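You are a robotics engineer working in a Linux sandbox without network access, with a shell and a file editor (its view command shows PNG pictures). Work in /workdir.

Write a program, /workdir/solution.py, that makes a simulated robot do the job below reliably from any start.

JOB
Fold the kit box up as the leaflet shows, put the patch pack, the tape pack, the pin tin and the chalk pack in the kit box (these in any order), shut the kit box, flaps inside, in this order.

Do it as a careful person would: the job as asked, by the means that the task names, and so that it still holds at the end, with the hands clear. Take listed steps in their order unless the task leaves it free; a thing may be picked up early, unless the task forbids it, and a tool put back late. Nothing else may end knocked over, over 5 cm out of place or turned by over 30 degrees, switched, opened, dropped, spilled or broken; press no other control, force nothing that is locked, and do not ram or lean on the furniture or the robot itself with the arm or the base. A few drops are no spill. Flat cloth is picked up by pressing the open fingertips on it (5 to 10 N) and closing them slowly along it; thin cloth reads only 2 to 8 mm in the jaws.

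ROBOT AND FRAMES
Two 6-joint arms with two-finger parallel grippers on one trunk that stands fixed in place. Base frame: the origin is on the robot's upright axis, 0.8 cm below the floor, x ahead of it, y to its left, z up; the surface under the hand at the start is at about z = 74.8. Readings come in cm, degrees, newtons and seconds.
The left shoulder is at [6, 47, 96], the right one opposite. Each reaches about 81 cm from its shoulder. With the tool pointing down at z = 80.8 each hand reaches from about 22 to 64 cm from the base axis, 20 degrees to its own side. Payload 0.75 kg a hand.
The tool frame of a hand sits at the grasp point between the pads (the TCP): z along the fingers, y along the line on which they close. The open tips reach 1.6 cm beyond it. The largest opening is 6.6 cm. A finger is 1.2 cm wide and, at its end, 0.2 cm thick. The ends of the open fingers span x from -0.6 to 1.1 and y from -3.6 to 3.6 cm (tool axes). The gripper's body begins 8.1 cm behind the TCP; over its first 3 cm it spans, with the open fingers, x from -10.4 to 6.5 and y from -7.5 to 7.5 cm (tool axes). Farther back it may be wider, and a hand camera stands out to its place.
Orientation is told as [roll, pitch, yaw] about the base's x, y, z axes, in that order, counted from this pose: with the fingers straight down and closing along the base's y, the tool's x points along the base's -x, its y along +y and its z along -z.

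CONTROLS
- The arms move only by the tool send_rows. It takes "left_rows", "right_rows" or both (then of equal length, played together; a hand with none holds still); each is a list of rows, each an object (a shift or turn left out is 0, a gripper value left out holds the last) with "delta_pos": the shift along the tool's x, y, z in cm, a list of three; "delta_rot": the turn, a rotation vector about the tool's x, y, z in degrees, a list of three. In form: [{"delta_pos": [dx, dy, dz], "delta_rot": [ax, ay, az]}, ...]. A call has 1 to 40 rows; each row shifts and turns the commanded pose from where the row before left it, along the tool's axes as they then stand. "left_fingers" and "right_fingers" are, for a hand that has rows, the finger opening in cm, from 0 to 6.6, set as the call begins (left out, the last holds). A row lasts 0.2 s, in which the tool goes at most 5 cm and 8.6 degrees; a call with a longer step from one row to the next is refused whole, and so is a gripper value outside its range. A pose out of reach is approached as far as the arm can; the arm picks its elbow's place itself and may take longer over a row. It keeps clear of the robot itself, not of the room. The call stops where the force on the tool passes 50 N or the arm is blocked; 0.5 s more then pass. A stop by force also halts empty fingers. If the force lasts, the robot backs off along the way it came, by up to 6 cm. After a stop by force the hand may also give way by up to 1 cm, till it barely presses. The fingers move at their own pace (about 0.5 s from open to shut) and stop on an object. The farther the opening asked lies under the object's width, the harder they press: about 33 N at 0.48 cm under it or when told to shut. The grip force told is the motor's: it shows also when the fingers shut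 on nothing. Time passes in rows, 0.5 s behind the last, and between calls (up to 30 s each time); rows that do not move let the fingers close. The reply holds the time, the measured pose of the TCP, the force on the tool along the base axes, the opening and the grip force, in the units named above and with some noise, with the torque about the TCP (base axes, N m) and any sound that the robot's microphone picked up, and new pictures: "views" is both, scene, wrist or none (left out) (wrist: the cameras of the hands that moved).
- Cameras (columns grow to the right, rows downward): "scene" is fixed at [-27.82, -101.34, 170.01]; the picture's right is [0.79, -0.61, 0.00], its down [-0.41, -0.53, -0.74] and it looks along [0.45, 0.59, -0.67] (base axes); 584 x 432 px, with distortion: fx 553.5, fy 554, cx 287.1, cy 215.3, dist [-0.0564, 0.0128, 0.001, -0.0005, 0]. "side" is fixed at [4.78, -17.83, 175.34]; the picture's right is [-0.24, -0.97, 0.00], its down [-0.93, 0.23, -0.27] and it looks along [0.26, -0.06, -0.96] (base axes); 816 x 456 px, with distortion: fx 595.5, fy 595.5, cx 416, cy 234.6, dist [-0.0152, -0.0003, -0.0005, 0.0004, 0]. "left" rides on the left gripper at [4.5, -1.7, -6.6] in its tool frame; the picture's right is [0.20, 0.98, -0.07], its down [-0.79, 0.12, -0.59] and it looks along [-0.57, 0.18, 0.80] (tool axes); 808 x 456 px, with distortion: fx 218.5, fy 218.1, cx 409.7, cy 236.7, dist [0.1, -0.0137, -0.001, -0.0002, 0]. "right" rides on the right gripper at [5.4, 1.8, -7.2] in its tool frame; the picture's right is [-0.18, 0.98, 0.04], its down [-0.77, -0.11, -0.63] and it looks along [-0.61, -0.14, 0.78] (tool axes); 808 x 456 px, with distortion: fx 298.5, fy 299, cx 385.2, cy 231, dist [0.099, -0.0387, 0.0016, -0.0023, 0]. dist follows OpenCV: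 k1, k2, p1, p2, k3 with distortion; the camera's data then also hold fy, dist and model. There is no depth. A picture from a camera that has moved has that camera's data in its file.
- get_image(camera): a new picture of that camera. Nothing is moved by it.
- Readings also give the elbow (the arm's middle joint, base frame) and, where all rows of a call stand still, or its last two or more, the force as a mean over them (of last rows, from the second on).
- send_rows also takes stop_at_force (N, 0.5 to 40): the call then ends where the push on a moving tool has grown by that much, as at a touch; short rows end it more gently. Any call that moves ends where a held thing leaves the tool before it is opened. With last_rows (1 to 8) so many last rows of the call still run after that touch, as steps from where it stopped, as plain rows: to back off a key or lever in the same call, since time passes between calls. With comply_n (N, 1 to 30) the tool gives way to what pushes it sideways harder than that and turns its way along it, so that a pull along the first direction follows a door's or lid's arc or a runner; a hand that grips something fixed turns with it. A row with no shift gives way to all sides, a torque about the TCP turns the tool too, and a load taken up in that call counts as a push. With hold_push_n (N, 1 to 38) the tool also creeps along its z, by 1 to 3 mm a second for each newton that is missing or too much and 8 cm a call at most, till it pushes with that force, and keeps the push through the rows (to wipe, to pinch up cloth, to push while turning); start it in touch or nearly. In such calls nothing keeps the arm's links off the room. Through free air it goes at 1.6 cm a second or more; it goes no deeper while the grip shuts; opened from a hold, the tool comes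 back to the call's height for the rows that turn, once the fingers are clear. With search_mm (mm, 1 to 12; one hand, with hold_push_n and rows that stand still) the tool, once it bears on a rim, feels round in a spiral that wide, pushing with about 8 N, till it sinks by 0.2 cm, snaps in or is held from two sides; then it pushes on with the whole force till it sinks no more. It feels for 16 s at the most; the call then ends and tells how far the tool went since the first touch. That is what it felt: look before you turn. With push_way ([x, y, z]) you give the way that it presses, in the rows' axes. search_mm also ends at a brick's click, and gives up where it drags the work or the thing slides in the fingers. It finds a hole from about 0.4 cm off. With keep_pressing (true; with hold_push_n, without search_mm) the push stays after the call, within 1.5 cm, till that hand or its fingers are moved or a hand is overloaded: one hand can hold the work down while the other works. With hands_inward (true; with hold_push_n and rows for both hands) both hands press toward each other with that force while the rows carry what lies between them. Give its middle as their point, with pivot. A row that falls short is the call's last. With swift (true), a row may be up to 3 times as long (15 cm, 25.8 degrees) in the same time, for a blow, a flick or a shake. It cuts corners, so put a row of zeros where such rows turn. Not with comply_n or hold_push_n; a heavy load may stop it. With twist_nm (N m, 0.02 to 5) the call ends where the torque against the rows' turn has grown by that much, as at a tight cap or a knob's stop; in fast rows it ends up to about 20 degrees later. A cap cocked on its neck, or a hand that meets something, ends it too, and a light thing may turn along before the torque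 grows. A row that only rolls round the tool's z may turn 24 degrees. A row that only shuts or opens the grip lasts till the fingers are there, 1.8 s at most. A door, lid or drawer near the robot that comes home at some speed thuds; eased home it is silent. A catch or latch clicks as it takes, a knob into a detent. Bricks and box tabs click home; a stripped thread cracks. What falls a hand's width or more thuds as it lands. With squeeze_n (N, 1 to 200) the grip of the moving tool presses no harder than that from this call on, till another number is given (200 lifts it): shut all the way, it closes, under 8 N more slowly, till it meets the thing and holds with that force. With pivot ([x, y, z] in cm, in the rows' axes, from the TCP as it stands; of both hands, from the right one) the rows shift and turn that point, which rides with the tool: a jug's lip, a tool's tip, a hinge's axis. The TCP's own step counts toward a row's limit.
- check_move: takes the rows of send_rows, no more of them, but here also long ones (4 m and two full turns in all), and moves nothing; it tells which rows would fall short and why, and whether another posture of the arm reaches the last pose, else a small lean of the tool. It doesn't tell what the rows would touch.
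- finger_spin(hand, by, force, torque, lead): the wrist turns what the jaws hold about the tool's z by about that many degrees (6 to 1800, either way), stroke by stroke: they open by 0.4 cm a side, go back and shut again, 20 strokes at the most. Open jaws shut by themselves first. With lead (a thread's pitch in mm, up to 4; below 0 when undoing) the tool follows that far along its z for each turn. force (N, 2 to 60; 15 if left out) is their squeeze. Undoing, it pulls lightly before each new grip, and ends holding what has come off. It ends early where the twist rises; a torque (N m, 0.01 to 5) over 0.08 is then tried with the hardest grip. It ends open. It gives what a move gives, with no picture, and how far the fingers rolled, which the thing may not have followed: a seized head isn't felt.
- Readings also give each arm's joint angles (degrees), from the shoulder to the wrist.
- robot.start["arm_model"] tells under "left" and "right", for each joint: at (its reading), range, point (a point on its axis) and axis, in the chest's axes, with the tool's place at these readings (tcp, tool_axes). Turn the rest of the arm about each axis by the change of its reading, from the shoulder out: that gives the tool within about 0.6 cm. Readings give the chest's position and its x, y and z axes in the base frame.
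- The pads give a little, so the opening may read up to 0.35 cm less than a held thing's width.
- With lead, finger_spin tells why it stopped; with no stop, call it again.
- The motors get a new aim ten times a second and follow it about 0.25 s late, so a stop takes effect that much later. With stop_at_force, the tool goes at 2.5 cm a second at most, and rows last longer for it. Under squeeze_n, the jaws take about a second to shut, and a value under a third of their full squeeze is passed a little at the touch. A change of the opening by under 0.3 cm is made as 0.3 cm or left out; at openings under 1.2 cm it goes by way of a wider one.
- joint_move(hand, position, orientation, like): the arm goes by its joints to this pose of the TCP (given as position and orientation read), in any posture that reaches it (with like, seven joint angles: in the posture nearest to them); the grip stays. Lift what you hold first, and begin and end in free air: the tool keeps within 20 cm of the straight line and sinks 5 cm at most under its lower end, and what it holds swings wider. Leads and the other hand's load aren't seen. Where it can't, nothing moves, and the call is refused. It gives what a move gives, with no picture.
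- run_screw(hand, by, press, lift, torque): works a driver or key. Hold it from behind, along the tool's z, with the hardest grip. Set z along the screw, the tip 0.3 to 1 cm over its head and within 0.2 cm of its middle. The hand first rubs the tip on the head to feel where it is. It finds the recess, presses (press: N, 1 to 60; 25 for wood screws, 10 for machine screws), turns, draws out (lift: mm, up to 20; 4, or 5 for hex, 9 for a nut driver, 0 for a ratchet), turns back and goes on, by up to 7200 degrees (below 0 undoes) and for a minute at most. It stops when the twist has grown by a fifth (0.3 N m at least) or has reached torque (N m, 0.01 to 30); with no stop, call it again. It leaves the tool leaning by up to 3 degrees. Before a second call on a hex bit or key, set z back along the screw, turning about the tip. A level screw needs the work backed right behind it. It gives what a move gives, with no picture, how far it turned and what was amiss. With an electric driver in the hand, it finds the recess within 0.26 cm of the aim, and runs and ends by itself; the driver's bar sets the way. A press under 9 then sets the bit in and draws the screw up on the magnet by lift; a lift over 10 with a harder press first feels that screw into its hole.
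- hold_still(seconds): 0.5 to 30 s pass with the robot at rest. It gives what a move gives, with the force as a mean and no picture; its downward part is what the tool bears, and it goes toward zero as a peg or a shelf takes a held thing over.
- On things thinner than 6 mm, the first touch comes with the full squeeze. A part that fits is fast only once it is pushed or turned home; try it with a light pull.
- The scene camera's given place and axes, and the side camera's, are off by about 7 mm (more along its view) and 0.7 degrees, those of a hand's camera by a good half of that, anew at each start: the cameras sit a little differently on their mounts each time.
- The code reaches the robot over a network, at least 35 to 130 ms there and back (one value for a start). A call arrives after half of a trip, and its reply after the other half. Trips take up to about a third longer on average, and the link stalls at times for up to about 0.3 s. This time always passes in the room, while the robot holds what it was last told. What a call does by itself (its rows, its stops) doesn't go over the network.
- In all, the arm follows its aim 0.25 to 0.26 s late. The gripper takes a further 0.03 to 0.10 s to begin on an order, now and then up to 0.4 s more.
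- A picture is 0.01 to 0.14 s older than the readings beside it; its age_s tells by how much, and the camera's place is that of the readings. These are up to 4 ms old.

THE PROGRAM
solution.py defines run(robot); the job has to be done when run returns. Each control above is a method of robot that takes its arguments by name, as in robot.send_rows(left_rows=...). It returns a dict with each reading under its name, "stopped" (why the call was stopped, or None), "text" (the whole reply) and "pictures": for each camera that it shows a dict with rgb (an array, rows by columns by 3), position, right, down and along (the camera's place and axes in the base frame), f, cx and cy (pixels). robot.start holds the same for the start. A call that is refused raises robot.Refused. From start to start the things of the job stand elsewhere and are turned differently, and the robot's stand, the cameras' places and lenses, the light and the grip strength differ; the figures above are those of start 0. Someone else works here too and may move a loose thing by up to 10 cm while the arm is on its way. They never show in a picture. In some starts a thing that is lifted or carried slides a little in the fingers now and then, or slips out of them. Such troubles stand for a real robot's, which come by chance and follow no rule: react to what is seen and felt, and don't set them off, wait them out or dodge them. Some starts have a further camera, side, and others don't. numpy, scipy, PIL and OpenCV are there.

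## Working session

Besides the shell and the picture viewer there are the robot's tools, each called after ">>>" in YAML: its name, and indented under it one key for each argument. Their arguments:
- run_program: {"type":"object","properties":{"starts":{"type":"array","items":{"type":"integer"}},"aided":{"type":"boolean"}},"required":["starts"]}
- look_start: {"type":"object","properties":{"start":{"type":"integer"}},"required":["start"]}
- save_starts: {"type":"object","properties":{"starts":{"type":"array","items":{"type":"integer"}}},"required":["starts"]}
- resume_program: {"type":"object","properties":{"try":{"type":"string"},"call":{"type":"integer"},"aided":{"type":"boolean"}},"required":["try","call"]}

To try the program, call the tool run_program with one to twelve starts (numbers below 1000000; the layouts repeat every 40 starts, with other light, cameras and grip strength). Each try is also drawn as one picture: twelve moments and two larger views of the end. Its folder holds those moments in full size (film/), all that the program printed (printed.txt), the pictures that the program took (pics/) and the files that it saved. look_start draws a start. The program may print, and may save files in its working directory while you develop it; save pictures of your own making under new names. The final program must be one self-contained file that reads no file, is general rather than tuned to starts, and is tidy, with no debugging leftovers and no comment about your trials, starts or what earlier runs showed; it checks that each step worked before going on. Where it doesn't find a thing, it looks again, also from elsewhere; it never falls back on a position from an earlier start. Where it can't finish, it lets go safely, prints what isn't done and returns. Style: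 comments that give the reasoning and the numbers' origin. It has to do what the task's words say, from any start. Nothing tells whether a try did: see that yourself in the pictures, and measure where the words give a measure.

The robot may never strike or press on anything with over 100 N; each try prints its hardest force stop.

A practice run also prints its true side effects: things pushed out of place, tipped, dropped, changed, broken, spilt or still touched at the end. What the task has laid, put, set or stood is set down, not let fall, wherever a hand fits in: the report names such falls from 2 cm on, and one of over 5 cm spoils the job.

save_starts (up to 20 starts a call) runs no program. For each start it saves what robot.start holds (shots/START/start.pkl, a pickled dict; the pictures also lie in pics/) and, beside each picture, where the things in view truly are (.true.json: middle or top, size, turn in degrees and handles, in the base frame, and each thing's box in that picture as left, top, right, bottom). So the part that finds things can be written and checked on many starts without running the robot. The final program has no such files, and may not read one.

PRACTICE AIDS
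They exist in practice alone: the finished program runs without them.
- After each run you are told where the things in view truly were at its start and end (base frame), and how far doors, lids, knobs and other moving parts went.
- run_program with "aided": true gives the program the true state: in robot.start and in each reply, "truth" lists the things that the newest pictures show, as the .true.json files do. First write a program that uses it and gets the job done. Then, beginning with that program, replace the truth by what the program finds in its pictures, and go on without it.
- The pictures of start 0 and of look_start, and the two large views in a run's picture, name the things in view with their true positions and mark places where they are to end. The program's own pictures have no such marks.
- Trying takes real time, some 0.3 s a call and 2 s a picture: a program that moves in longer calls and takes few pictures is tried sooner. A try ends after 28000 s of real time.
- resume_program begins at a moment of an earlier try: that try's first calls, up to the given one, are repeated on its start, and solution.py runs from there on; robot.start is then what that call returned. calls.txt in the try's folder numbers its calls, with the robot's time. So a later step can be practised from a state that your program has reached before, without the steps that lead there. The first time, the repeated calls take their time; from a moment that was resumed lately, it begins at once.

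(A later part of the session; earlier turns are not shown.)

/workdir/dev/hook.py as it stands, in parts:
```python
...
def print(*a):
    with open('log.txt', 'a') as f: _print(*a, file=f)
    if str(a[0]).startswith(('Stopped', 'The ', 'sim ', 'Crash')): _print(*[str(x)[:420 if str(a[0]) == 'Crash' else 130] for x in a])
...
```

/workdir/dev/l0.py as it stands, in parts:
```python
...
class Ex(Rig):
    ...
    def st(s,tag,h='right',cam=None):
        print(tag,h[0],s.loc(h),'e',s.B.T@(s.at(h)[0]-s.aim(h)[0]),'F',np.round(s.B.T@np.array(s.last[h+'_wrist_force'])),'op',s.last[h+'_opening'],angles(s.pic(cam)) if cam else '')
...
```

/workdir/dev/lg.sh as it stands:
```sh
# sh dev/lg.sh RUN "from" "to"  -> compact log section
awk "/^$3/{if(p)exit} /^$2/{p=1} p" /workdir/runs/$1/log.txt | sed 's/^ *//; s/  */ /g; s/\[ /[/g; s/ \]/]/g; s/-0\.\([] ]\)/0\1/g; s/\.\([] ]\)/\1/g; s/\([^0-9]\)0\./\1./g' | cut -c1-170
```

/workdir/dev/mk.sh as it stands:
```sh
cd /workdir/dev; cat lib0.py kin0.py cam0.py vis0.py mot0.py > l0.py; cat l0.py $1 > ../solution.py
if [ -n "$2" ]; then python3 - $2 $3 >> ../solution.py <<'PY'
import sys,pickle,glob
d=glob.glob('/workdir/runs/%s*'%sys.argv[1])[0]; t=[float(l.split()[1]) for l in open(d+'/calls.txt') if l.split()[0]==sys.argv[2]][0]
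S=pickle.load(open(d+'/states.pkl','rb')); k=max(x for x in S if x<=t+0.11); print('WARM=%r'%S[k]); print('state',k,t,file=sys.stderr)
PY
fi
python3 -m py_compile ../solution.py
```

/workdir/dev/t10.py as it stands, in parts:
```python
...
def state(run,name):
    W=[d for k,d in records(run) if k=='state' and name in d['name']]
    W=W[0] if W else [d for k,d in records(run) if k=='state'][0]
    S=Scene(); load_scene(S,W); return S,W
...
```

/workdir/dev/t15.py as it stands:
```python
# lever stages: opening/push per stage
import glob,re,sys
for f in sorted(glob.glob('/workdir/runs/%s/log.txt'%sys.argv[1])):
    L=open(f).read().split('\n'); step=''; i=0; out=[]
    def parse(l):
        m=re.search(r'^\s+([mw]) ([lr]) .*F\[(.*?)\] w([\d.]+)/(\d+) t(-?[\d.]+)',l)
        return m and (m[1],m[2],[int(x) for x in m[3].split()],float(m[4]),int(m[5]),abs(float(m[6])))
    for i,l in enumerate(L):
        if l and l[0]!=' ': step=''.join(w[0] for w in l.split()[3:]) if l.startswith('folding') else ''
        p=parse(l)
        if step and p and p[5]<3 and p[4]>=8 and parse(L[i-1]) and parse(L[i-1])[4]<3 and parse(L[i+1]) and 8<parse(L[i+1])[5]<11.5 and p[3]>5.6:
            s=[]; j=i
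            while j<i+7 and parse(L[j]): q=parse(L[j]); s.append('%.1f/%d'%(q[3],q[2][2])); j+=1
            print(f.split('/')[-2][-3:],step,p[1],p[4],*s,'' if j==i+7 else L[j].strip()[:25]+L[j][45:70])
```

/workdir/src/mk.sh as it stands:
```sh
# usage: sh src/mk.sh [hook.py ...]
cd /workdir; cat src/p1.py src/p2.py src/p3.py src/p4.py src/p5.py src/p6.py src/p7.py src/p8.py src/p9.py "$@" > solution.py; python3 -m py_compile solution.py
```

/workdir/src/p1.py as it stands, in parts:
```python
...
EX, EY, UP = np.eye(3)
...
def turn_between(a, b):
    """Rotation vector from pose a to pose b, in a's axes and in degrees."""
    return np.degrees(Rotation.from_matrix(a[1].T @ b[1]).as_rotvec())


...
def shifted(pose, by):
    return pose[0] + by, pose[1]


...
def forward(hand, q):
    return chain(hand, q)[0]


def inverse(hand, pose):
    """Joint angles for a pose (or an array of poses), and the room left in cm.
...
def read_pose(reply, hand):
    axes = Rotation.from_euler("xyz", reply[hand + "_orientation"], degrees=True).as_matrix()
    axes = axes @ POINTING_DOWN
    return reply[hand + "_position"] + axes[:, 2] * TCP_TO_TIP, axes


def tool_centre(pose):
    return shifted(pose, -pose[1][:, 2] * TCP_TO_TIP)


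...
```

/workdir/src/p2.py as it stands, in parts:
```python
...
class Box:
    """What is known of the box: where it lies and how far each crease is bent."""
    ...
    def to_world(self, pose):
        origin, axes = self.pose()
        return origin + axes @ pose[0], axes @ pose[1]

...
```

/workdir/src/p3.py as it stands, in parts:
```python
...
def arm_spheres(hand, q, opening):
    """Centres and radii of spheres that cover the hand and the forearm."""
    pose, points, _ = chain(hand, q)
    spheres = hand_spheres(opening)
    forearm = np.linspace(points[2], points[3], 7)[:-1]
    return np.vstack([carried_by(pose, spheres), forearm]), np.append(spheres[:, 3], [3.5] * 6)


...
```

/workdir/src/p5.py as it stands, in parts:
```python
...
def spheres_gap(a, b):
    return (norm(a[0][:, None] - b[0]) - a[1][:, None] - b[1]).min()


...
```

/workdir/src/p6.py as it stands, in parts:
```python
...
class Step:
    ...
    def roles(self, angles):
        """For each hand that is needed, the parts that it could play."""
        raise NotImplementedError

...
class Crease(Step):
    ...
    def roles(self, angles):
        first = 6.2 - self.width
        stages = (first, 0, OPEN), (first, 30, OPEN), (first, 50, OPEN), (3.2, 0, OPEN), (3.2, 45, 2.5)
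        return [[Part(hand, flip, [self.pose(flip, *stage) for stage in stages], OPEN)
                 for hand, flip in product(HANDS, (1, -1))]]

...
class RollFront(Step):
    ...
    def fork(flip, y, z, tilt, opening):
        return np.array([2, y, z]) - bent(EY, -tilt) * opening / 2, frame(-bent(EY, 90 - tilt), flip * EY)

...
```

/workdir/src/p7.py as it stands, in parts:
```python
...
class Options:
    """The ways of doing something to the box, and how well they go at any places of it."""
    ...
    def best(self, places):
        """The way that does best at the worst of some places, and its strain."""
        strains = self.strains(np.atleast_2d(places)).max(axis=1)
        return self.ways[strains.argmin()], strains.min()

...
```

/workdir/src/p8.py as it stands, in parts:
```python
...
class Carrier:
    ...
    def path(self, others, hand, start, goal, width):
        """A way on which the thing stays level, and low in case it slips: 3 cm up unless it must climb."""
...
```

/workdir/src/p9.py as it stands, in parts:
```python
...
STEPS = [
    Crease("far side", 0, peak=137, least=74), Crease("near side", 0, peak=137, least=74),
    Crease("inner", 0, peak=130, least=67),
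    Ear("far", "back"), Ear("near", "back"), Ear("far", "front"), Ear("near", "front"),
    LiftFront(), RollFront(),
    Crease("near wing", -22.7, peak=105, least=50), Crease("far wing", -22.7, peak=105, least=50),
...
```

```bash
cd /workdir; for r in 138 142; do sh dev/lg.sh 060_start$r "folding" zzz | grep -B5 "edge slipped" | grep -v "slipped" | grep -E "w[0-9.]*/[1-9]|--" | sed 's/^m r //' | head -34; done
```

```text
[10.9 -.2 .1] e[-.2 -.2 -.1] F[4 -2 34] w6.14/11 t2.0 
[10.8 -.2 .7] e[0 -.2 -.1] F[4 -2 35] w6.08/9 t-9.1 fs=13
--
[-10.9 -.1 .1] e[.2 -.1 0] F[-4 -1 25] w5.89/13 t-1.6 
[-10.8 -.1 .7] e[-.1 -.1 -.1] F[-10 -4 26] w5.83/12 t9.5 ns=12
--
[-10.6 -.2 .1] e[.5 -.2 -.1] F[-3 0 21] w5.80/18 t-2.1 
[-10.5 -.2 .7] e[.1 -.2 -.1] F[-9 -2 24] w5.77/16 t9.0 ns=12
[-10.3 -.2 1.2] e[.1 -.2 0] F[-9 -2 26] w5.70/15 t19.3 ns=23
--
[.1 16 .1] e[.1 -.3 -.1] F[-2 4 28] w6.29/17 t-1.9 
[.1 16 .7] e[.1 -.1 -.1] F[0 8 29] w6.26/16 t9.3 ri=6 in=7
[0 15.8 1.2] e[0 -.1 -.1] F[-2 4 33] w6.17/15 t19.2 ri=12 in=13
[.2 14.1 .3] e[.2 -1.6 -1.5] F[0 3 11] w.00/3 t28.0 ri=0 in=3
--
[-9.4 -22.8 .1] e[.3 -.1 0] F[-8 -2 27] w5.83/17 t-1.6 
[-9.3 -22.9 .7] e[0 -.2 -.1] F[-10 -3 26] w5.77/15 t9.4 nw=14
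[-7.9 -23.8 .2] e[1.3 -1.1 -1] F[0 3 9] w.00/11 t18.9 nw=0
--
[-9.4 -22.9 .1] e[.3 -.2 -.1] F[-7 -1 31] w6.17/18 t-1.7 
[-9.3 -22.9 .7] e[.2 -.2 -.1] F[-10 -3 27] w6.08/15 t9.1 nw=15
[-9.2 -23 1.2] e[0 -.3 -.1] F[-9 -1 26] w5.42/12 t19.3 nw=26
[-7.7 -24.1 .3] e[1.1 -1.4 -1.3] F[-1 1 10] w.00/7 t28.8 nw=8
--
[9.5 -22.8 0] e[-.2 -.1 -.1] F[6 -2 35] w6.32/18 t2.3 
[9.4 -22.8 .7] e[-.1 -.1 -.1] F[7 -1 37] w6.26/15 t-8.9 fw=16
[9.2 -22.8 1.2] e[-.1 -.1 -.1] F[3 -4 36] w6.08/16 t-19.1 fw=30
--
[-.2 -30 .1] e[-.2 .4 -.1] F[-1 -6 24] w5.80/18 t-1.8 
[-.2 -29.7 .7] e[-.2 .2 -.1] F[-1 -8 22] w5.70/15 t9.1 tu=14
[-1.2 -28.6 .2] e[-1.2 1.2 -1] F[2 1 8] w.00/18 t19.1 tu=6
[10.8 -.1 0] e[-.3 -.1 -.2] F[3 -2 31] w6.40/11 t2.0 
[10.7 0 .6] e[-.2 0 -.2] F[6 -1 33] w6.34/9 t-9.2 fs=14
--
[-10.2 -.4 .1] e[.8 -.4 -.1] F[-4 -1 26] w6.03/17 t-1.8 
[-10 -.5 .6] e[.7 -.5 -.2] F[-6 -2 24] w5.68/17 t8.5 ns=11
[-9.8 -.5 1.1] e[.7 -.5 -.1] F[-6 -2 28] w5.62/15 t18.5 ns=22
--
[.1 16 0] e[.1 -.3 -.2] F[-1 6 32] w6.05/17 t-2.2 
[.1 15.9 .6] e[.1 -.1 -.2] F[1 10 32] w6.02/16 t9.3 ri=6 in=7
[.2 15.7 1.1] e[.2 -.1 -.2] F[0 8 31] w5.94/15 t19.2 ri=11 in=13
--
[-9.2 -22.9 0] e[.5 -.2 -.1] F[-6 1 28] w6.21/18 t-2.0 
[-9.1 -23 .6] e[.4 -.3 -.2] F[-7 0 27] w6.13/16 t8.9 nw=15
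--
[9.7 -22.9 0] e[0 -.2 -.2] F[1 -1 28] w6.59/1 t1.6 
[9.4 -22.8 0] e[-.3 -.1 -.2] F[2 -2 27] w6.32/17 t2.0 
--
[9.3 -22.7 -.1] e[-.4 0 -.2] F[2 -3 28] w6.22/18 t2.1 
[9.3 -22.7 .6] e[-.2 0 -.2] F[8 0 32] w6.13/16 t-9.3 fw=16
[9.1 -22.7 1.1] e[-.2 0 -.2] F[3 -1 33] w5.98/16 t-19.1 fw=30
--
[-.4 -29.6 0] e[-.4 .8 -.2] F[-1 -4 24] w6.03/17 t-1.8 
[-.4 -29.5 .6] e[-.4 .6 -.2] F[0 -6 24] w5.95/16 t8.9 tu=15
```

```bash
cd /workdir; cat src/p7.py; grep -n "def arm_spheres" -B12 -A14 src/p4.py; cat dev/t10.py
```

```text
# ---------------------------------------------------------------- where to do each step

PLACES = np.array(list(product(range(26, 52, 2), range(-36, 16, 2), np.arange(-52.5, 46, 7.5))))
MOVE_STRAIN, THING_STRAIN = 4, 1.5   # moving the box is as bad as a margin of 1 cm; a thing less so
BERTH = 2                            # kept between the things and the card or a finger at work


def strain(margin):
    """The cost of having so many cm to spare: none from 3 up, steep below 0."""
    return np.maximum(0, 3 - margin) ** 2 + 30 * np.maximum(0, -margin)


def part_spheres(part, count=None):
    spheres = hand_spheres(part.opening)[:count]
    return np.vstack([carried_by(pose, spheres) for pose in part.poses]), np.tile(spheres[:, 3], len(part.poses))


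class Options:
    """The ways of doing something to the box, and how well they go at any places of it."""

    def __init__(self, room, roles, angles, peak):
        self.room, self.roles = room, roles
        before, after = card_cloud(angles), card_cloud({**angles, **peak})
        moved = norm(after - before) > 0.1
        swept = np.vstack([before, after[moved]])
        self.card = swept[np.unique(np.round(swept / 2.5), axis=0, return_index=True)[1]]
        spine = [on_panel(angles, name, EY * y) for name, y in (("front", 11), ("lid", -24))]
        self.resting = np.array([(x, y, 0) for x, y in product((-5, 5), (-5, 5))] + [p for p in spine if p[2] < 1])
        fingers = [part_spheres(part)[0] for role in roles for part in role]
        self.footprint = np.array([point for point in np.vstack([swept] + fingers) if point[2] < 4.5]) * (1, 1, 0)
        still, anywhere = cKDTree(before[~moved]), cKDTree(swept)

        def own_strain(part):
            centres, radii = part_spheres(part, len(BODY))
            card = still if len(part.poses) > 1 else anywhere
            return strain((np.minimum(card.query(centres)[0] + 1.5, centres[:, 2] + 2) - radii).min())

        self.own = [[own_strain(part) + 0.01 * rank for rank, part in enumerate(role)] for role in roles]
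        self.ways = list(product(*roles))
        self.crowding = [strain(spheres_gap(*map(part_spheres, way)) + 1.5) if len(way) > 1 else 0
                         for way in self.ways]

    def part_strain(self, part, box):
        points, axes = map(np.array, zip(*part.poses))
        tips, (centres, radii) = carried_by(box, points), part_spheres(part)
        q, reach = inverse(part.hand, (tips, box[1][:, None] @ axes))
        rolls_over = (np.abs(np.diff(q[..., 5])) > np.pi).any(axis=1)   # through the wrist's end stop
        reach = reach.min(axis=1) - 20 * rolls_over
        clear = (self.room.gap(carried_by(box, centres)) - radii).min(axis=1)
        backed = np.where(points[:, 2] < 0.8, self.room.inside(tips), 9).min(axis=1)
        return strain(reach) + strain(clear + 1) + strain(backed)

    def strains(self, places):
        """One row for each way, one column for each place."""
        box = place_pose(places, self.room.table)
        card = (strain(self.room.gap(carried_by(box, self.card)).min(axis=1) + 2)
                + strain(self.room.inside(carried_by(box, self.resting)).min(axis=1)))
        parts = [[own + self.part_strain(part, box) for part, own in zip(role, owns)]
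                 for role, owns in zip(self.roles, self.own)]
        return np.array([card + crowding + sum(way) for way, crowding in zip(product(*parts), self.crowding)])

    def best(self, places):
        """The way that does best at the worst of some places, and its strain."""
        strains = self.strains(np.atleast_2d(places)).max(axis=1)
        return self.ways[strains.argmin()], strains.min()

    def covers(self, places, thing):
        """For each place, whether the card or a finger would come too near the thing."""
        origins, axes = place_pose(places, thing.middle[2])
        distances = cKDTree(self.footprint).query(np.einsum("ni,nij->nj", thing.middle - origins, axes))[0]
        return distances < thing.radius + BERTH


def box_grips(angles):
    """To move the box, pinch a wall; while none stands, press both fingertips on the floor."""
    walls = [(out * at + bent(out, angles[name]) * 3.3, bent(out, angles[name]), out)
             for name, out, at in (("far side", EX, 8.65), ("near side", -EX, 8.65), ("front", EY, 7.82))
             if angles[name] > 68]
    if not walls:
        return [Part(hand, "press", [(EY * y + UP * CARD, slanted(tilt, roll))], OPEN)
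                for hand, y, tilt, roll in product(HANDS, (0, -5), (0, 25, -25), (0, 180))]
    return [Part(hand, "pinch", [(point, frame(-up, flip * out) @ turn(EY, lean))], 3)
            for lean, (point, up, out), hand, flip in product((0, 25, -25), walls, HANDS, (1, -1))]


class Planner:
    """Chooses the box's place for each step: both hands reach only a small part of the table."""

    def __init__(self, scene, steps):
        self.scene, self.options = scene, {}
        angles = scene.box.angles
        for step in steps:
            self.options[step] = Options(scene.room, step.roles(angles), angles, step.peak)
            angles = {**angles, **step.result}
        self.on_grid = {step: options.strains(PLACES).min(axis=0) for step, options in self.options.items()}

    def moving(self):
        return Options(self.scene.room, [box_grips(self.scene.box.angles)], self.scene.box.angles, {})

    def move_strains(self, goals):
        """Pressed on the table, the blank follows a turn of only about 1.5 degrees for each cm."""
        here, moving = self.scene.box.place, self.moving()
        strains = moving.strains(np.linspace(here, goals, 5).reshape(-1, 3)).reshape(-1, 5, len(goals))
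        too_sharp = np.maximum(0, np.abs(goals - here)[:, 2] - 1.5 * norm((goals - here)[:, :2]) - 3)
        return strains.max(axis=1).min(axis=0) / 2 + (MOVE_STRAIN + too_sharp) * (moving.ways[0][0].choice == "press")

    def places(self, steps):
        """The cheapest row of places for the steps that are left, found from the last one back."""
        here = self.scene.box.place
        places = np.vstack([here, PLACES])
        tables, ahead = [], 0
        for step in steps[::-1]:
            options = self.options[step]
            staying = np.append(options.best(here)[1], self.on_grid[step]) + ahead
            in_the_way = sum(options.covers(places, thing) for thing in self.scene.things.values())
            going = staying + MOVE_STRAIN + THING_STRAIN * in_the_way + 0.05 * norm((places - here) * (1, 1, 0.3))
            if step.in_place:
                going += np.inf
            elif step is steps[0]:
                likely = np.argsort(going)
                going[likely[:150]] += self.move_strains(places[likely[:150]])
                going[likely[150:]] = np.inf
            ahead = np.minimum(staying, going.min())
            tables.insert(0, (staying, going))
        chosen = [0]
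        for staying, going in tables:
            chosen.append(going.argmin() if going.min() < staying[chosen[-1]] else chosen[-1])
        return places[chosen[1:]]

    def needed_ground(self, steps, places):
        """Points of the table that the box or a finger will pass over."""
        points = []
        for step, start, goal in zip(steps, [self.scene.box.place, *places], places):
            lane = np.linspace(goal, start, 2 + int(norm(goal - start) / 6))
            points.append(carried_by(place_pose(lane, self.scene.box.table), self.options[step].footprint[::2]))
        return np.vstack([part.reshape(-1, 3) for part in points])


# best places / strains of steps for logged states: python3 dev/t10.py 'glob' "step substr" ...
exec(open('/workdir/dev/off.py').read())
H=open('/workdir/dev/hook.py').read(); exec(H[H.index('def load_scene'):H.index('_carry = ')])
def state(run,name):
    W=[d for k,d in records(run) if k=='state' and name in d['name']]
    W=W[0] if W else [d for k,d in records(run) if k=='state'][0]
    S=Scene(); load_scene(S,W); return S,W
if __name__=='__main__':
  for run in sorted(os.path.basename(p) for g in sys.argv[1].split(',') for p in glob.glob('/workdir/runs/'+g)):
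    try: S,W=state(run,'far side')
    except IndexError: continue
    A=dict(S.box.angles); out=[]
    for st in STEPS:
        if any(x in st.name for x in sys.argv[2:]):
            O=Options(S.room,st.roles(A),A,st.peak); M=O.strains(PLACES); i=M.min(0).argmin(); way=O.ways[M[:,i].argmin()]
            out.append('%s %.1f@%s n%d %s'%(st.name[:5],M.min(),PLACES[i].round().astype(int).tolist(),(M.min(0)<M.min()+4).sum(),[p.choice for p in way if isinstance(p.choice,tuple)] if 'rais' in st.name else ''))
        A={**A,**st.result}
    print(run[-3:],*out)
```

```bash
cd /workdir && grep -n "def arm_spheres" -B8 -A12 src/p*.py | cut -d- -f3- ; cat > /tmp/t.py <<'E'
import sys
sys.argv=['x']; __name__='x'
exec(open('/workdir/dev/t10.py').read())
for run in sorted(os.path.basename(p) for g in ('053*','060*') for p in glob.glob('/workdir/runs/'+g)):
    log=open('/workdir/runs/%s/log.txt'%run).read()
    if 'locking' not in log.split('Stopped')[0]: continue
    S,W=state(run,'locking'); st=STEPS[8]; A=dict(S.box.angles)
    O=Options(S.room,st.roles(A),A,st.peak); (hold,roll),c=O.best(S.box.place)
    qs={h:inverse(h,S.box.to_world(p))[0] for h,p in (('right',hold.poses[1]),('left',st.fork(roll.choice,8.3,1.7,0,.8)))}
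    g=[spheres_gap(arm_spheres('right',inverse('right',S.box.to_world(shifted(hold.poses[1],UP*z)))[0],0),arm_spheres('left',qs['left'],1)) for z in (0,3)]
    sec=log.split('locking the front wall\n')[1].split('folding up')[0]
    print(run[-3:],S.box.place.round(),'%.1f'%c,'z',hold.poses[1][1][:,2].round(2),'x',hold.poses[1][1][:,0].round(1),'leftx',roll.poses[-1][1][:,0].round(),np.round(g,1),'short' in sec,sec.count('click'))
E
python3 /tmp/t.py
```

```text
# ---------------------------------------------------------------- pictures

src/p3.py:3:def arm_spheres(hand, q, opening):
    """Centres and radii of spheres that cover the hand and the forearm."""
    pose, points, _ = chain(hand, q)
    spheres = hand_spheres(opening)
    forearm = np.linspace(points[2], points[3], 7)[:-1]
    return np.vstack([carried_by(pose, spheres), forearm]), np.append(spheres[:, 3], [3.5] * 6)


def camera_mount(reply, hand):
    """The hand camera's pose in the hand's axes, as the robot tells it."""
    picture = reply["pictures"][hand]
    point, axes = read_pose(reply, hand)
    camera_axes = np.column_stack([picture["right"], picture["down"], picture["along"]])
123 [38. -2. -1.] 0.2 z [ 0.41  0.26 -0.88] x [ 0.1 -1.  -0.2] leftx [-1.  0.  0.] [1.5 1.5] False 2
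124 [40. -4. 15.] 0.2 z [ 0.41  0.26 -0.88] x [-0.1  1.   0.2] leftx [-1.  0.  0.] [1.5 1.5] False 2
126 [42.  2. 15.] 18.6 z [ 0.41  0.26 -0.88] x [-0.1  1.   0.2] leftx [-1.  0.  0.] [1.5 1.5] False 2
130 [39. -3.  7.] 0.2 z [ 0.41  0.26 -0.88] x [ 0.1 -1.  -0.2] leftx [-1.  0.  0.] [1.5 1.5] False 2
132 [36. -5.  2.] 4.4 z [ 0.23  0.42 -0.88] x [-0.1  0.9  0.4] leftx [-1.  0.  0.] [0.7 1.1] False 0
134 [40. -4. 15.] 0.2 z [ 0.41  0.26 -0.88] x [-0.1  1.   0.2] leftx [-1.  0.  0.] [1.5 1.5] True 2
135 [36. -6.  7.] 3.2 z [ 0.23  0.42 -0.88] x [-0.1  0.9  0.4] leftx [-1.  0.  0.] [0.7 1.1] False 2
136 [38. -6.  0.] 0.5 z [ 0.41  0.26 -0.88] x [ 0.1 -1.  -0.2] leftx [-1.  0.  0.] [1.5 1.5] True 0
138 [39.  0. -7.] 3.6 z [ 0.41  0.26 -0.88] x [ 0.1 -1.  -0.2] leftx [-1.  0.  0.] [1.5 1.5] False 2
142 [38.  4.  0.] 0.1 z [ 0.41  0.26 -0.88] x [ 0.1 -1.  -0.2] leftx [-1.  0.  0.] [1.5 1.5] True 2
```

```bash
cd /workdir && cat > /tmp/x1.py <<'E'

def run(robot):
    import re
    def rows(hand, poses):
        P=[tool_centre(p) for p in [read_pose(robot.start,hand)]+poses]
        return [{"delta_pos": (p[1].T @ (n[0] - p[0])).tolist(), "delta_rot": turn_between(p, n).tolist()} for p,n in zip(P,P[1:])]
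    def via(hand, pose):
        a,b=inverse(hand,read_pose(robot.start,hand))[0],inverse(hand,pose)[0]
        return [forward(hand,q) for q in np.linspace(a,b,9)[1:]]
    box=Box(74.5); box.place=np.array([40.,-3,8]); st=STEPS[8]; first=True
    holds,rolls=st.roles(box.angles)
    for flip in (1,-1):
      L=box.to_world(st.fork(flip,8.3,1.7,0,.8))
      if inverse('left',L)[1]<0: continue
      for hold in holds[::4]:
        out=[]
        for z in (-2,0,3):
            R=[box.to_world(shifted(hold.poses[1],UP*z+EX*d)) for d in np.arange(-4,4,0.25)]
            r=robot.check_move(left_rows=rows('left',via('left',L)+[L]*32),right_rows=rows('right',via('right',R[0])+R))
            if first: print(r['text'][:700]); first=False
            out.append(re.findall(r'rows? [\d, to-]+',r['text'])[:2])
        print(flip,hold.poses[1][1][:,2].round(2),hold.poses[1][1][:,0].round(),out)
E
sh src/mk.sh /tmp/x1.py
```

```text
(no output)
```

>>> run_program:
  starts: [140]
  aided: true

```text
start 140: the program ran to its end; ended at 5 s after 36 calls; force stops 0; side effects: none; picture: runs/062_start140/film.png
truly, at the start (base frame, cm): kit box middle [36.0, -23.6, 73.4], turned -175.0 degrees; patch pack middle [34.7, 16.8, 74.3], turned -60.0 degrees; kit box inside top [36.0, -23.7, 73.5], turned -175.0 degrees; tape pack middle [55.1, 3.7, 74.2], turned -62.0 degrees; pin tin middle [30.2, 7.8, 74.2], turned 109.0 degrees; chalk pack middle [26.6, 1.3, 74.2], turned 166.0 degrees; side wall middle [46.8, 24.8, 79.1], turned -112.0 degrees; kit box front wall middle [35.0, -12.8, 73.4], turned to -0.0 degrees (shut 90.0, open 0.0); kit box wall top middle [34.7, -9.8, 73.4], turned to -0.0 degrees (shut 90.0, open 0.0); kit box left side middle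 [47.3, -22.5, 73.4], turned to -0.0 degrees (shut 90.0, open 0.0); kit box inner wall middle [34.5, -6.9, 73.4], turned to -0.0 degrees (shut 90.0, open 0.0); kit box right side middle [24.7, -24.6, 73.4], turned to -0.0 degrees (shut 90.0, open 0.0); kit box left front ear middle [46.3, -11.8, 73.4], turned to -0.0 degrees (shut 90.0, open 0.0); kit box right front ear middle [23.8, -13.9, 73.4], turned to -0.0 degrees (shut 90.0, open 0.0); kit box back wall middle [37.0, -34.3, 73.4], turned to -0.0 degrees (shut 90.0, open 0.0); side wall middle [48.9, 30.1, 79.1], turned -112.0 degrees
truly, at the end (base frame, cm): kit box middle [36.0, -23.6, 73.4], turned -175.0 degrees; patch pack middle [34.7, 16.8, 74.3], turned -60.0 degrees; kit box inside top [36.0, -23.7, 73.5], turned -175.0 degrees; tape pack middle [55.1, 3.7, 74.2], turned -62.0 degrees; pin tin middle [30.2, 7.8, 74.2], turned 109.0 degrees; chalk pack middle [26.6, 1.3, 74.2], turned 166.0 degrees; side wall middle [46.8, 24.8, 79.1], turned -112.0 degrees; kit box front wall middle [35.0, -12.8, 73.4], turned to -0.0 degrees (shut 90.0, open 0.0); kit box wall top middle [34.7, -9.8, 73.4], turned to -0.0 degrees (shut 90.0, open 0.0); kit box left side middle [47.3, -22.5, 73.4], turned to -0.0 degrees (shut 90.0, open 0.0); kit box inner wall middle [34.5, -6.9, 73.4], turned to -0.0 degrees (shut 90.0, open 0.0); kit box right side middle [24.7, -24.6, 73.4], turned to -0.0 degrees (shut 90.0, open 0.0); kit box left front ear middle [46.3, -11.8, 73.4], turned to -0.0 degrees (shut 90.0, open 0.0); kit box right front ear middle [23.8, -13.9, 73.4], turned to -0.0 degrees (shut 90.0, open 0.0); kit box back wall middle [37.0, -34.3, 73.4], turned to -0.0 degrees (shut 90.0, open 0.0); side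 wall middle [48.9, 30.1, 79.1], turned -112.0 degrees
truly, parts that move: kit box front wall turns from 90 (shut) to 0 (open) degrees: -0 at the start, -0 to -0 on the way, -0 at the end; kit box wall top turns from 90 (shut) to 0 (open) degrees: -0 at the start, -0 to -0 on the way, -0 at the end; kit box left side turns from 90 (shut) to 0 (open) degrees: -0 at the start, -0 to -0 on the way, -0 at the end; kit box inner wall turns from 90 (shut) to 0 (open) degrees: -0 at the start, -0 to -0 on the way, -0 at the end; kit box right side turns from 90 (shut) to 0 (open) degrees: -0 at the start, -0 to -0 on the way, -0 at the end; kit box left front ear turns from 90 (shut) to 0 (open) degrees: -0 at the start, -0 to -0 on the way, -0 at the end; kit box right front ear turns from 90 (shut) to 0 (open) degrees: -0 at the start, -0 to -0 on the way, -0 at the end; kit box back wall turns from 90 (shut) to 0 (open) degrees: -0 at the start, -0 to -0 on the way, -0 at the end
every row is in reach
1 [ 0.41  0.26 -0.88] [-0.  1.  0.] [[], ['row 37, 38, 39, 40 ', 'row 37'], ['row 35, 36, 37, 38, 39, 40 ', 'row 35']]
1 [ 0.41  0.26 -0.88] [ 0. -1. -0.] [['row 5, 6, 40 ', 'row 5'], ['row 5, 37, 38, 39, 40 ', 'row 5'], ['row 35, 36, 37, 38, 39, 40 ', 'row 35']]
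1 [ 0.23  0.42 -0.88] [-0.  1.  0.] [[], ['row 33, 34, 35, 36, 37, 38, 39, 40 ', 'row 33'], ['row 31, 32, 33, 34, 35, 36, 37, 38, 39, 40 ', 'row 31']]
1 [ 0.23  0.42 -0.88] [ 0. -1. -0.] [['row 5, 39, 40 ', 'row 5'], ['row 33, 34, 35, 36, 37, 38, 39, 40 ', 'row 33'], ['row 31, 32, 33, 34, 35, 36, 37, 38, 39, 40 ', 'row 31']]
1 [ 0.41  0.47 -0.78] [-0.  1.  0.] [['row 27, 28, 29, 30, 31, 32, 33, 34, 35, 36, 37, 38, 39, 40 ', 'row 27'], ['row 20, 21, 22, 23, 24, 25, 26, 27, 28, 29, 30, 31, 32, 33, 34, 35, 36, 37, 38, 39, 40 ', 'row 20'], ['row 40 ', 'row 40']]
1 [ 0.41  0.47 -0.78] [ 0. -1. -0.] [[], [], []]
-1 [ 0.41  0.26 -0.88] [-0.  1.  0.] [['row 40 ', 'row 40'], ['row 37, 38, 39, 40 ', 'row 37'], ['row 35, 36, 37, 38, 39, 40 ', 'row 35']]
-1 [ 0.41  0.26 -0.88] [ 0. -1. -0.] [['row 5, 6, 40 ', 'row 5'], ['row 5, 37, 38, 39, 40 ', 'row 5'], ['row 34, 35, 36, 37, 38, 39, 40 ', 'row 34']]
-1 [ 0.23  0.42 -0.88] [-0.  1.  0.] [[], ['row 33, 34, 35, 36, 37, 38, 39, 40 ', 'row 33'], ['row 31, 32, 33, 34, 35, 36, 37, 38, 39, 40 ', 'row 31']]
-1 [ 0.23  0.42 -0.88] [ 0. -1. -0.] [['row 5, 6 ', 'row 5'], ['row 33, 34, 35, 36, 37, 38, 39, 40 ', 'row 33'], ['row 30, 31, 32, 33, 34, 35, 36, 37, 38, 39, 40 ', 'row 30']]
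-1 [ 0.41  0.47 -0.78] [-0.  1.  0.] [['row 27, 28, 29, 30, 31, 32, 33, 34, 35, 36, 37, 38, 39, 40 ', 'row 27'], ['row 20, 21, 22, 23, 24, 25, 26, 27, 28, 29, 30, 31, 32, 33, 34, 35, 36, 37, 38, 39, 40 ', 'row 20'], ['row 40 ', 'row 40']]
-1 [ 0.41  0.47 -0.78] [ 0. -1. -0.] [[], [], ['row 40 ', 'row 40']]
```

```bash
cd /workdir; sh dev/lg.sh 060_start134 "turning in the far back" "turning in the near back" | grep -E "^[mw] r" | head -7;  sh dev/lg.sh 060_start132 "turning in the far back" "turning in the near back" | grep -E "^[mw] r" | tail -7; grep -h -E "look .* [fn][bf]e=[0-9]*\(" runs/053*/log.txt runs/060*/log.txt | grep -o -E "[fn][bf]e=[0-9]*\([0-9?]*\)" | sort | awk -F= '{a[$1]=a[$1]" "$2} END{for(k in a)print k,a[k]}'; for r in 053_start123 053_start124 053_start130 059_start130 060_start138 060_start142; do sh dev/lg.sh $r "raising" "packing the tape" | grep -o -E "(ba|[fn]be)=[0-9]* " | tr -d '\n'; echo; done
```

```text
m r [-9.2 0 3.4] e[-.2 0 .1] F[0 2 2] w3.67/0 t-5.8 
m r [-9.1 -.2 3.1] e[-.1 -.2 -.2] F[-1 -1 3] w.20/32 t-5.5 
m r [-9.1 0 3.2] e[-.1 0 -.1] F[-4 -3 0] w.20/33 t-5.4 
m r [-9 .2 3.2] e[0 .2 -.1] F[-2 -2 0] w2.18/0 t-5.8 
m r [-9.1 0 9] e[-.1 0 0] F[0 -1 -3] w2.18/0 t-5.8 
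m r [9.1 -11.2 8.9] e[0 -.1 -.1] F[-6 -1 1] w4.52/0 t-.2 
m r [4.5 -4.4 .9] e[0 -.3 -.1] F[-4 -2 2] w4.52/0 t-.3 fs=73 fbe=157
m r [4.4 -4.2 .9] e[-.1 -.1 -.1] F[-3 -4 0] w4.49/0 t-.2 fs=70 fbe=158
w r [4.4 -4.2 .9] e[-.1 -.1 -.1] F[-4 -4 1] w4.49/0 t-.2 
m r [2.8 -9.9 7.5] e[0 0 0] F[1 -1 -3] w4.49/0 t-.0 fbe=94
m r [6.7 -4 3.7] e[.3 0 .2] F[5 4 -2] w4.50/0 t.2 fs=89
w r [6.7 -4 3.7] e[.2 0 .2] F[5 5 -2] w4.50/0 t.2 
m r [9.8 -4.1 7.5] e[.2 -.1 0] F[0 0 -3] w4.49/0 t.2 fs=84
m r [9.8 -4.1 9.5] e[.1 -.1 0] F[0 -1 -3] w4.49/0 t-.1 
fbe  82(84) 82(84) 83(82) 83(83) 86(86) 93(95) 93(95) 95(95) 96(94) 96(94) 96(95) 98(95)
nbe  1(96) 2(92) 2(93) 2(95) 2(95) 2(96) 89(92) 92(92) 92(93) 92(93) 92(93) 92(94) 93(93) 93(93) 93(94) 93(95)
ffe  89(91) 89(92) 92(94) 93(91) 93(93) 96(92) 96(94) 96(96) 97(94) 99(96)
nfe  0(96) 0(97) 0(97) 92(95) 92(96) 95(91) 95(94) 96(94) 96(94) 96(95) 96(95) 96(96) 99(97)
ba=78 ba=90 ba=68 
ba=78 ba=90 
ba=78 ba=90 ba=65 
fbe=86 fbe=91 
ba=90 
ba=90 ba=46 
```

```bash
cd /workdir && for r in 060_start134 $(grep -l -E "fbe=8[236]\(" runs/053*/log.txt runs/060*/log.txt | cut -d/ -f2 | grep -v 134) 060_start138; do echo $r; sh dev/lg.sh $r "turning in the far back" "turning in the near back" | grep -E "^[mw] r.*w4\.|look " | grep -E -A1 "^m r \[[3-6][.0-9]* -[2-6][.0-9]* [.01]|look " | grep -v -e "--" | head -9; done
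```

```text
060_start134
[731] look .65 [39.9 -3.9 14.5] d[-.1 .1 -.5] |
m r [9.1 -11.2 8.9] e[0 -.1 -.1] F[-6 -1 1] w4.52/0 t-.2 
m r [4.5 -4.4 .9] e[0 -.3 -.1] F[-4 -2 2] w4.52/0 t-.3 fs=73 fbe=157
w r [4.4 -4.3 .9] e[-.1 -.2 -.1] F[-5 -3 1] w4.52/0 t-.2 
[806] look .73 [39.7 -3.7 14.3] d[-.1 .2 -.3] fs=85(83) fbe=82(84) |
m r [3.8 -10.9 8.9] e[.1 0 -.1] F[-1 -2 2] w4.52/0 t-.0 
m r [4.5 -4.4 .9] e[0 -.3 -.1] F[-5 -2 2] w4.52/0 t-.2 fs=73 fbe=158
w r [4.5 -4.4 .9] e[.1 -.3 -.1] F[-4 -2 2] w4.52/0 t-.2 
[876] look .72 [39.7 -3.6 14.2] d[-.1 .1 0] fs=85(83) fbe=82(84) |
053_start124
[746] look .68 [39.9 -4 15] d[-.1 0 0] |
m r [9.2 -11.1 9.2] e[0 0 .2] F[0 0 1] w4.54/0 
m r [4.4 -4.4 .9] e[-.1 -.3 -.1] F[-5 -3 1] w4.51/0 fs=72 fbe=158
w r [4.4 -4.4 .9] e[-.1 -.3 -.1] F[-6 -2 2] w4.54/0 
[823] look .68 [39.9 -4.2 14.3] d[0 -.3 -.7] fs=83(82) fbe=83(83) |
053_start130
[760] look .57 [37.9 -1.9 6.2] d[-.1 .1 -1.3] |
m r [9 -11.1 8.7] e[-.1 0 -.3] F[0 1 1] w4.48/0 
m r [4.5 -4.3 .9] e[0 -.2 -.1] F[-5 -4 2] w4.48/0 fs=73 fbe=156
w r [4.5 -4.3 .9] e[0 -.2 -.1] F[-5 -4 1] w4.48/0 
[833] look .79 [38 -2 6.5] d[.1 -.2 .3] fs=86(84) fbe=86(86) |
060_start142
[900] look .86 [41.2 -23 -9.1] d[-.1 .1 .4] fs=83(81) fbe=0(-1) |
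[1001] look .67 [38.1 3.9 -.7] d[.1 -.1 -.7] |
m r [9 -11 8.9] e[-.1 .1 -.1] F[-4 -2 0] w4.50/0 t-.4 
m r [4.3 -4.3 .7] e[-.2 -.2 -.3] F[-4 -4 2] w4.50/0 t-.2 fs=73 fbe=156
w r [4.3 -4.3 .7] e[-.2 -.2 -.3] F[-4 -3 1] w4.50/0 t-.2 
[1074] look .70 [38.1 3.9 -.3] d[0 0 .4] fs=84(82) fbe=83(82) |
060_start138
[966] look .78 [38.3 .1 -7.7] d[.3 .1 -.2] |
m r [9 -11.1 8.9] e[-.1 0 -.1] F[-3 -3 1] w4.46/0 t-.0 
m r [4.4 -4.2 .8] e[-.1 -.1 -.2] F[-3 -5 2] w4.43/0 t-.4 fs=68 fbe=159
w r [4.4 -4.2 .8] e[-.1 -.1 -.2] F[-4 -6 1] w4.43/0 t-.4 
[1036] look .90 [38.1 .1 -7.7] d[-.2 0 0] fs=84(81) fbe=96(95) |
```

```bash
cd /workdir && for r in 060_start134 060_start142 060_start138; do sh dev/lg.sh $r "turning in the far back" "turning in the near back" | grep -E "^[mw] r.*w4\." | sed -n 4,8p; done; python3 - <<'E'
import sys
sys.argv=['x']; __name__='x'
exec(open('/workdir/dev/t10.py').read())
for run in ('060_start134','060_start142','060_start138','060_start132','053_start124','053_start130'):
    S,W=state(run,'near back'); st=STEPS[3]; A=dict(S.box.angles); A['far back ear']=0
    O=Options(S.room,st.roles(A),A,st.peak); (hold,p),c=O.best(S.box.place); print(run,p.choice[:,2].round(2),p.choice[:,0].round(1))
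E
```

```text
m r [2.8 -9.9 7.5] e[0 -.1 0] F[1 1 -3] w4.52/0 t-.0 fbe=93
m r [6.5 -4.1 3.5] e[.1 -.1 0] F[8 3 -2] w4.52/0 t.1 fs=89 fbe=84
w r [6.5 -4.1 3.5] e[0 -.1 0] F[8 1 -2] w4.52/0 t.1 
m r [9.7 -4 7.5] e[0 0 0] F[2 1 -3] w4.52/0 t.0 fs=83
m r [9.7 -4 9.4] e[0 0 -.1] F[1 0 -2] w4.52/0 t.1 
m r [2.9 -9.8 7.6] e[.1 0 .1] F[1 1 -4] w4.50/0 t.2 fbe=93
m r [6.6 -4.1 3.6] e[.2 -.1 .1] F[6 6 -2] w4.51/0 t-.0 fs=88 fbe=82
w r [6.6 -4.1 3.6] e[.2 -.1 .1] F[6 5 -3] w4.51/0 t-.0 
m r [10 -4 7.7] e[.3 0 .2] F[2 1 -2] w4.50/0 t.2 fs=82
m r [9.8 -4.2 9.4] e[.1 -.2 -.1] F[1 1 -3] w4.50/0 t.1 
m r [2.8 -9.9 7.5] e[0 -.1 0] F[0 0 -2] w4.46/0 t.1 fbe=95
m r [6.7 -4.2 3.6] e[.2 -.2 .1] F[6 7 -2] w4.46/0 t.0 fs=87
w r [6.6 -4.2 3.6] e[.2 -.2 .1] F[4 5 -3] w4.46/0 t.0 
m r [9.9 -4.1 7.6] e[.2 -.1 .1] F[1 2 -3] w4.46/0 t-.1 fs=81
m r [9.8 -4.2 9.4] e[.2 -.2 -.1] F[1 1 -2] w4.46/0 t-.0 
060_start134 [ 0.    0.47 -0.88] [0.  0.9 0.5]
060_start142 [ 0.    0.47 -0.88] [0.  0.9 0.5]
060_start138 [ 0.    0.21 -0.98] [0.  1.  0.2]
060_start132 [ 0.    0.21 -0.98] [0.  1.  0.2]
053_start124 [ 0.    0.47 -0.88] [0.  0.9 0.5]
053_start130 [ 0.    0.47 -0.88] [0.  0.9 0.5]
```

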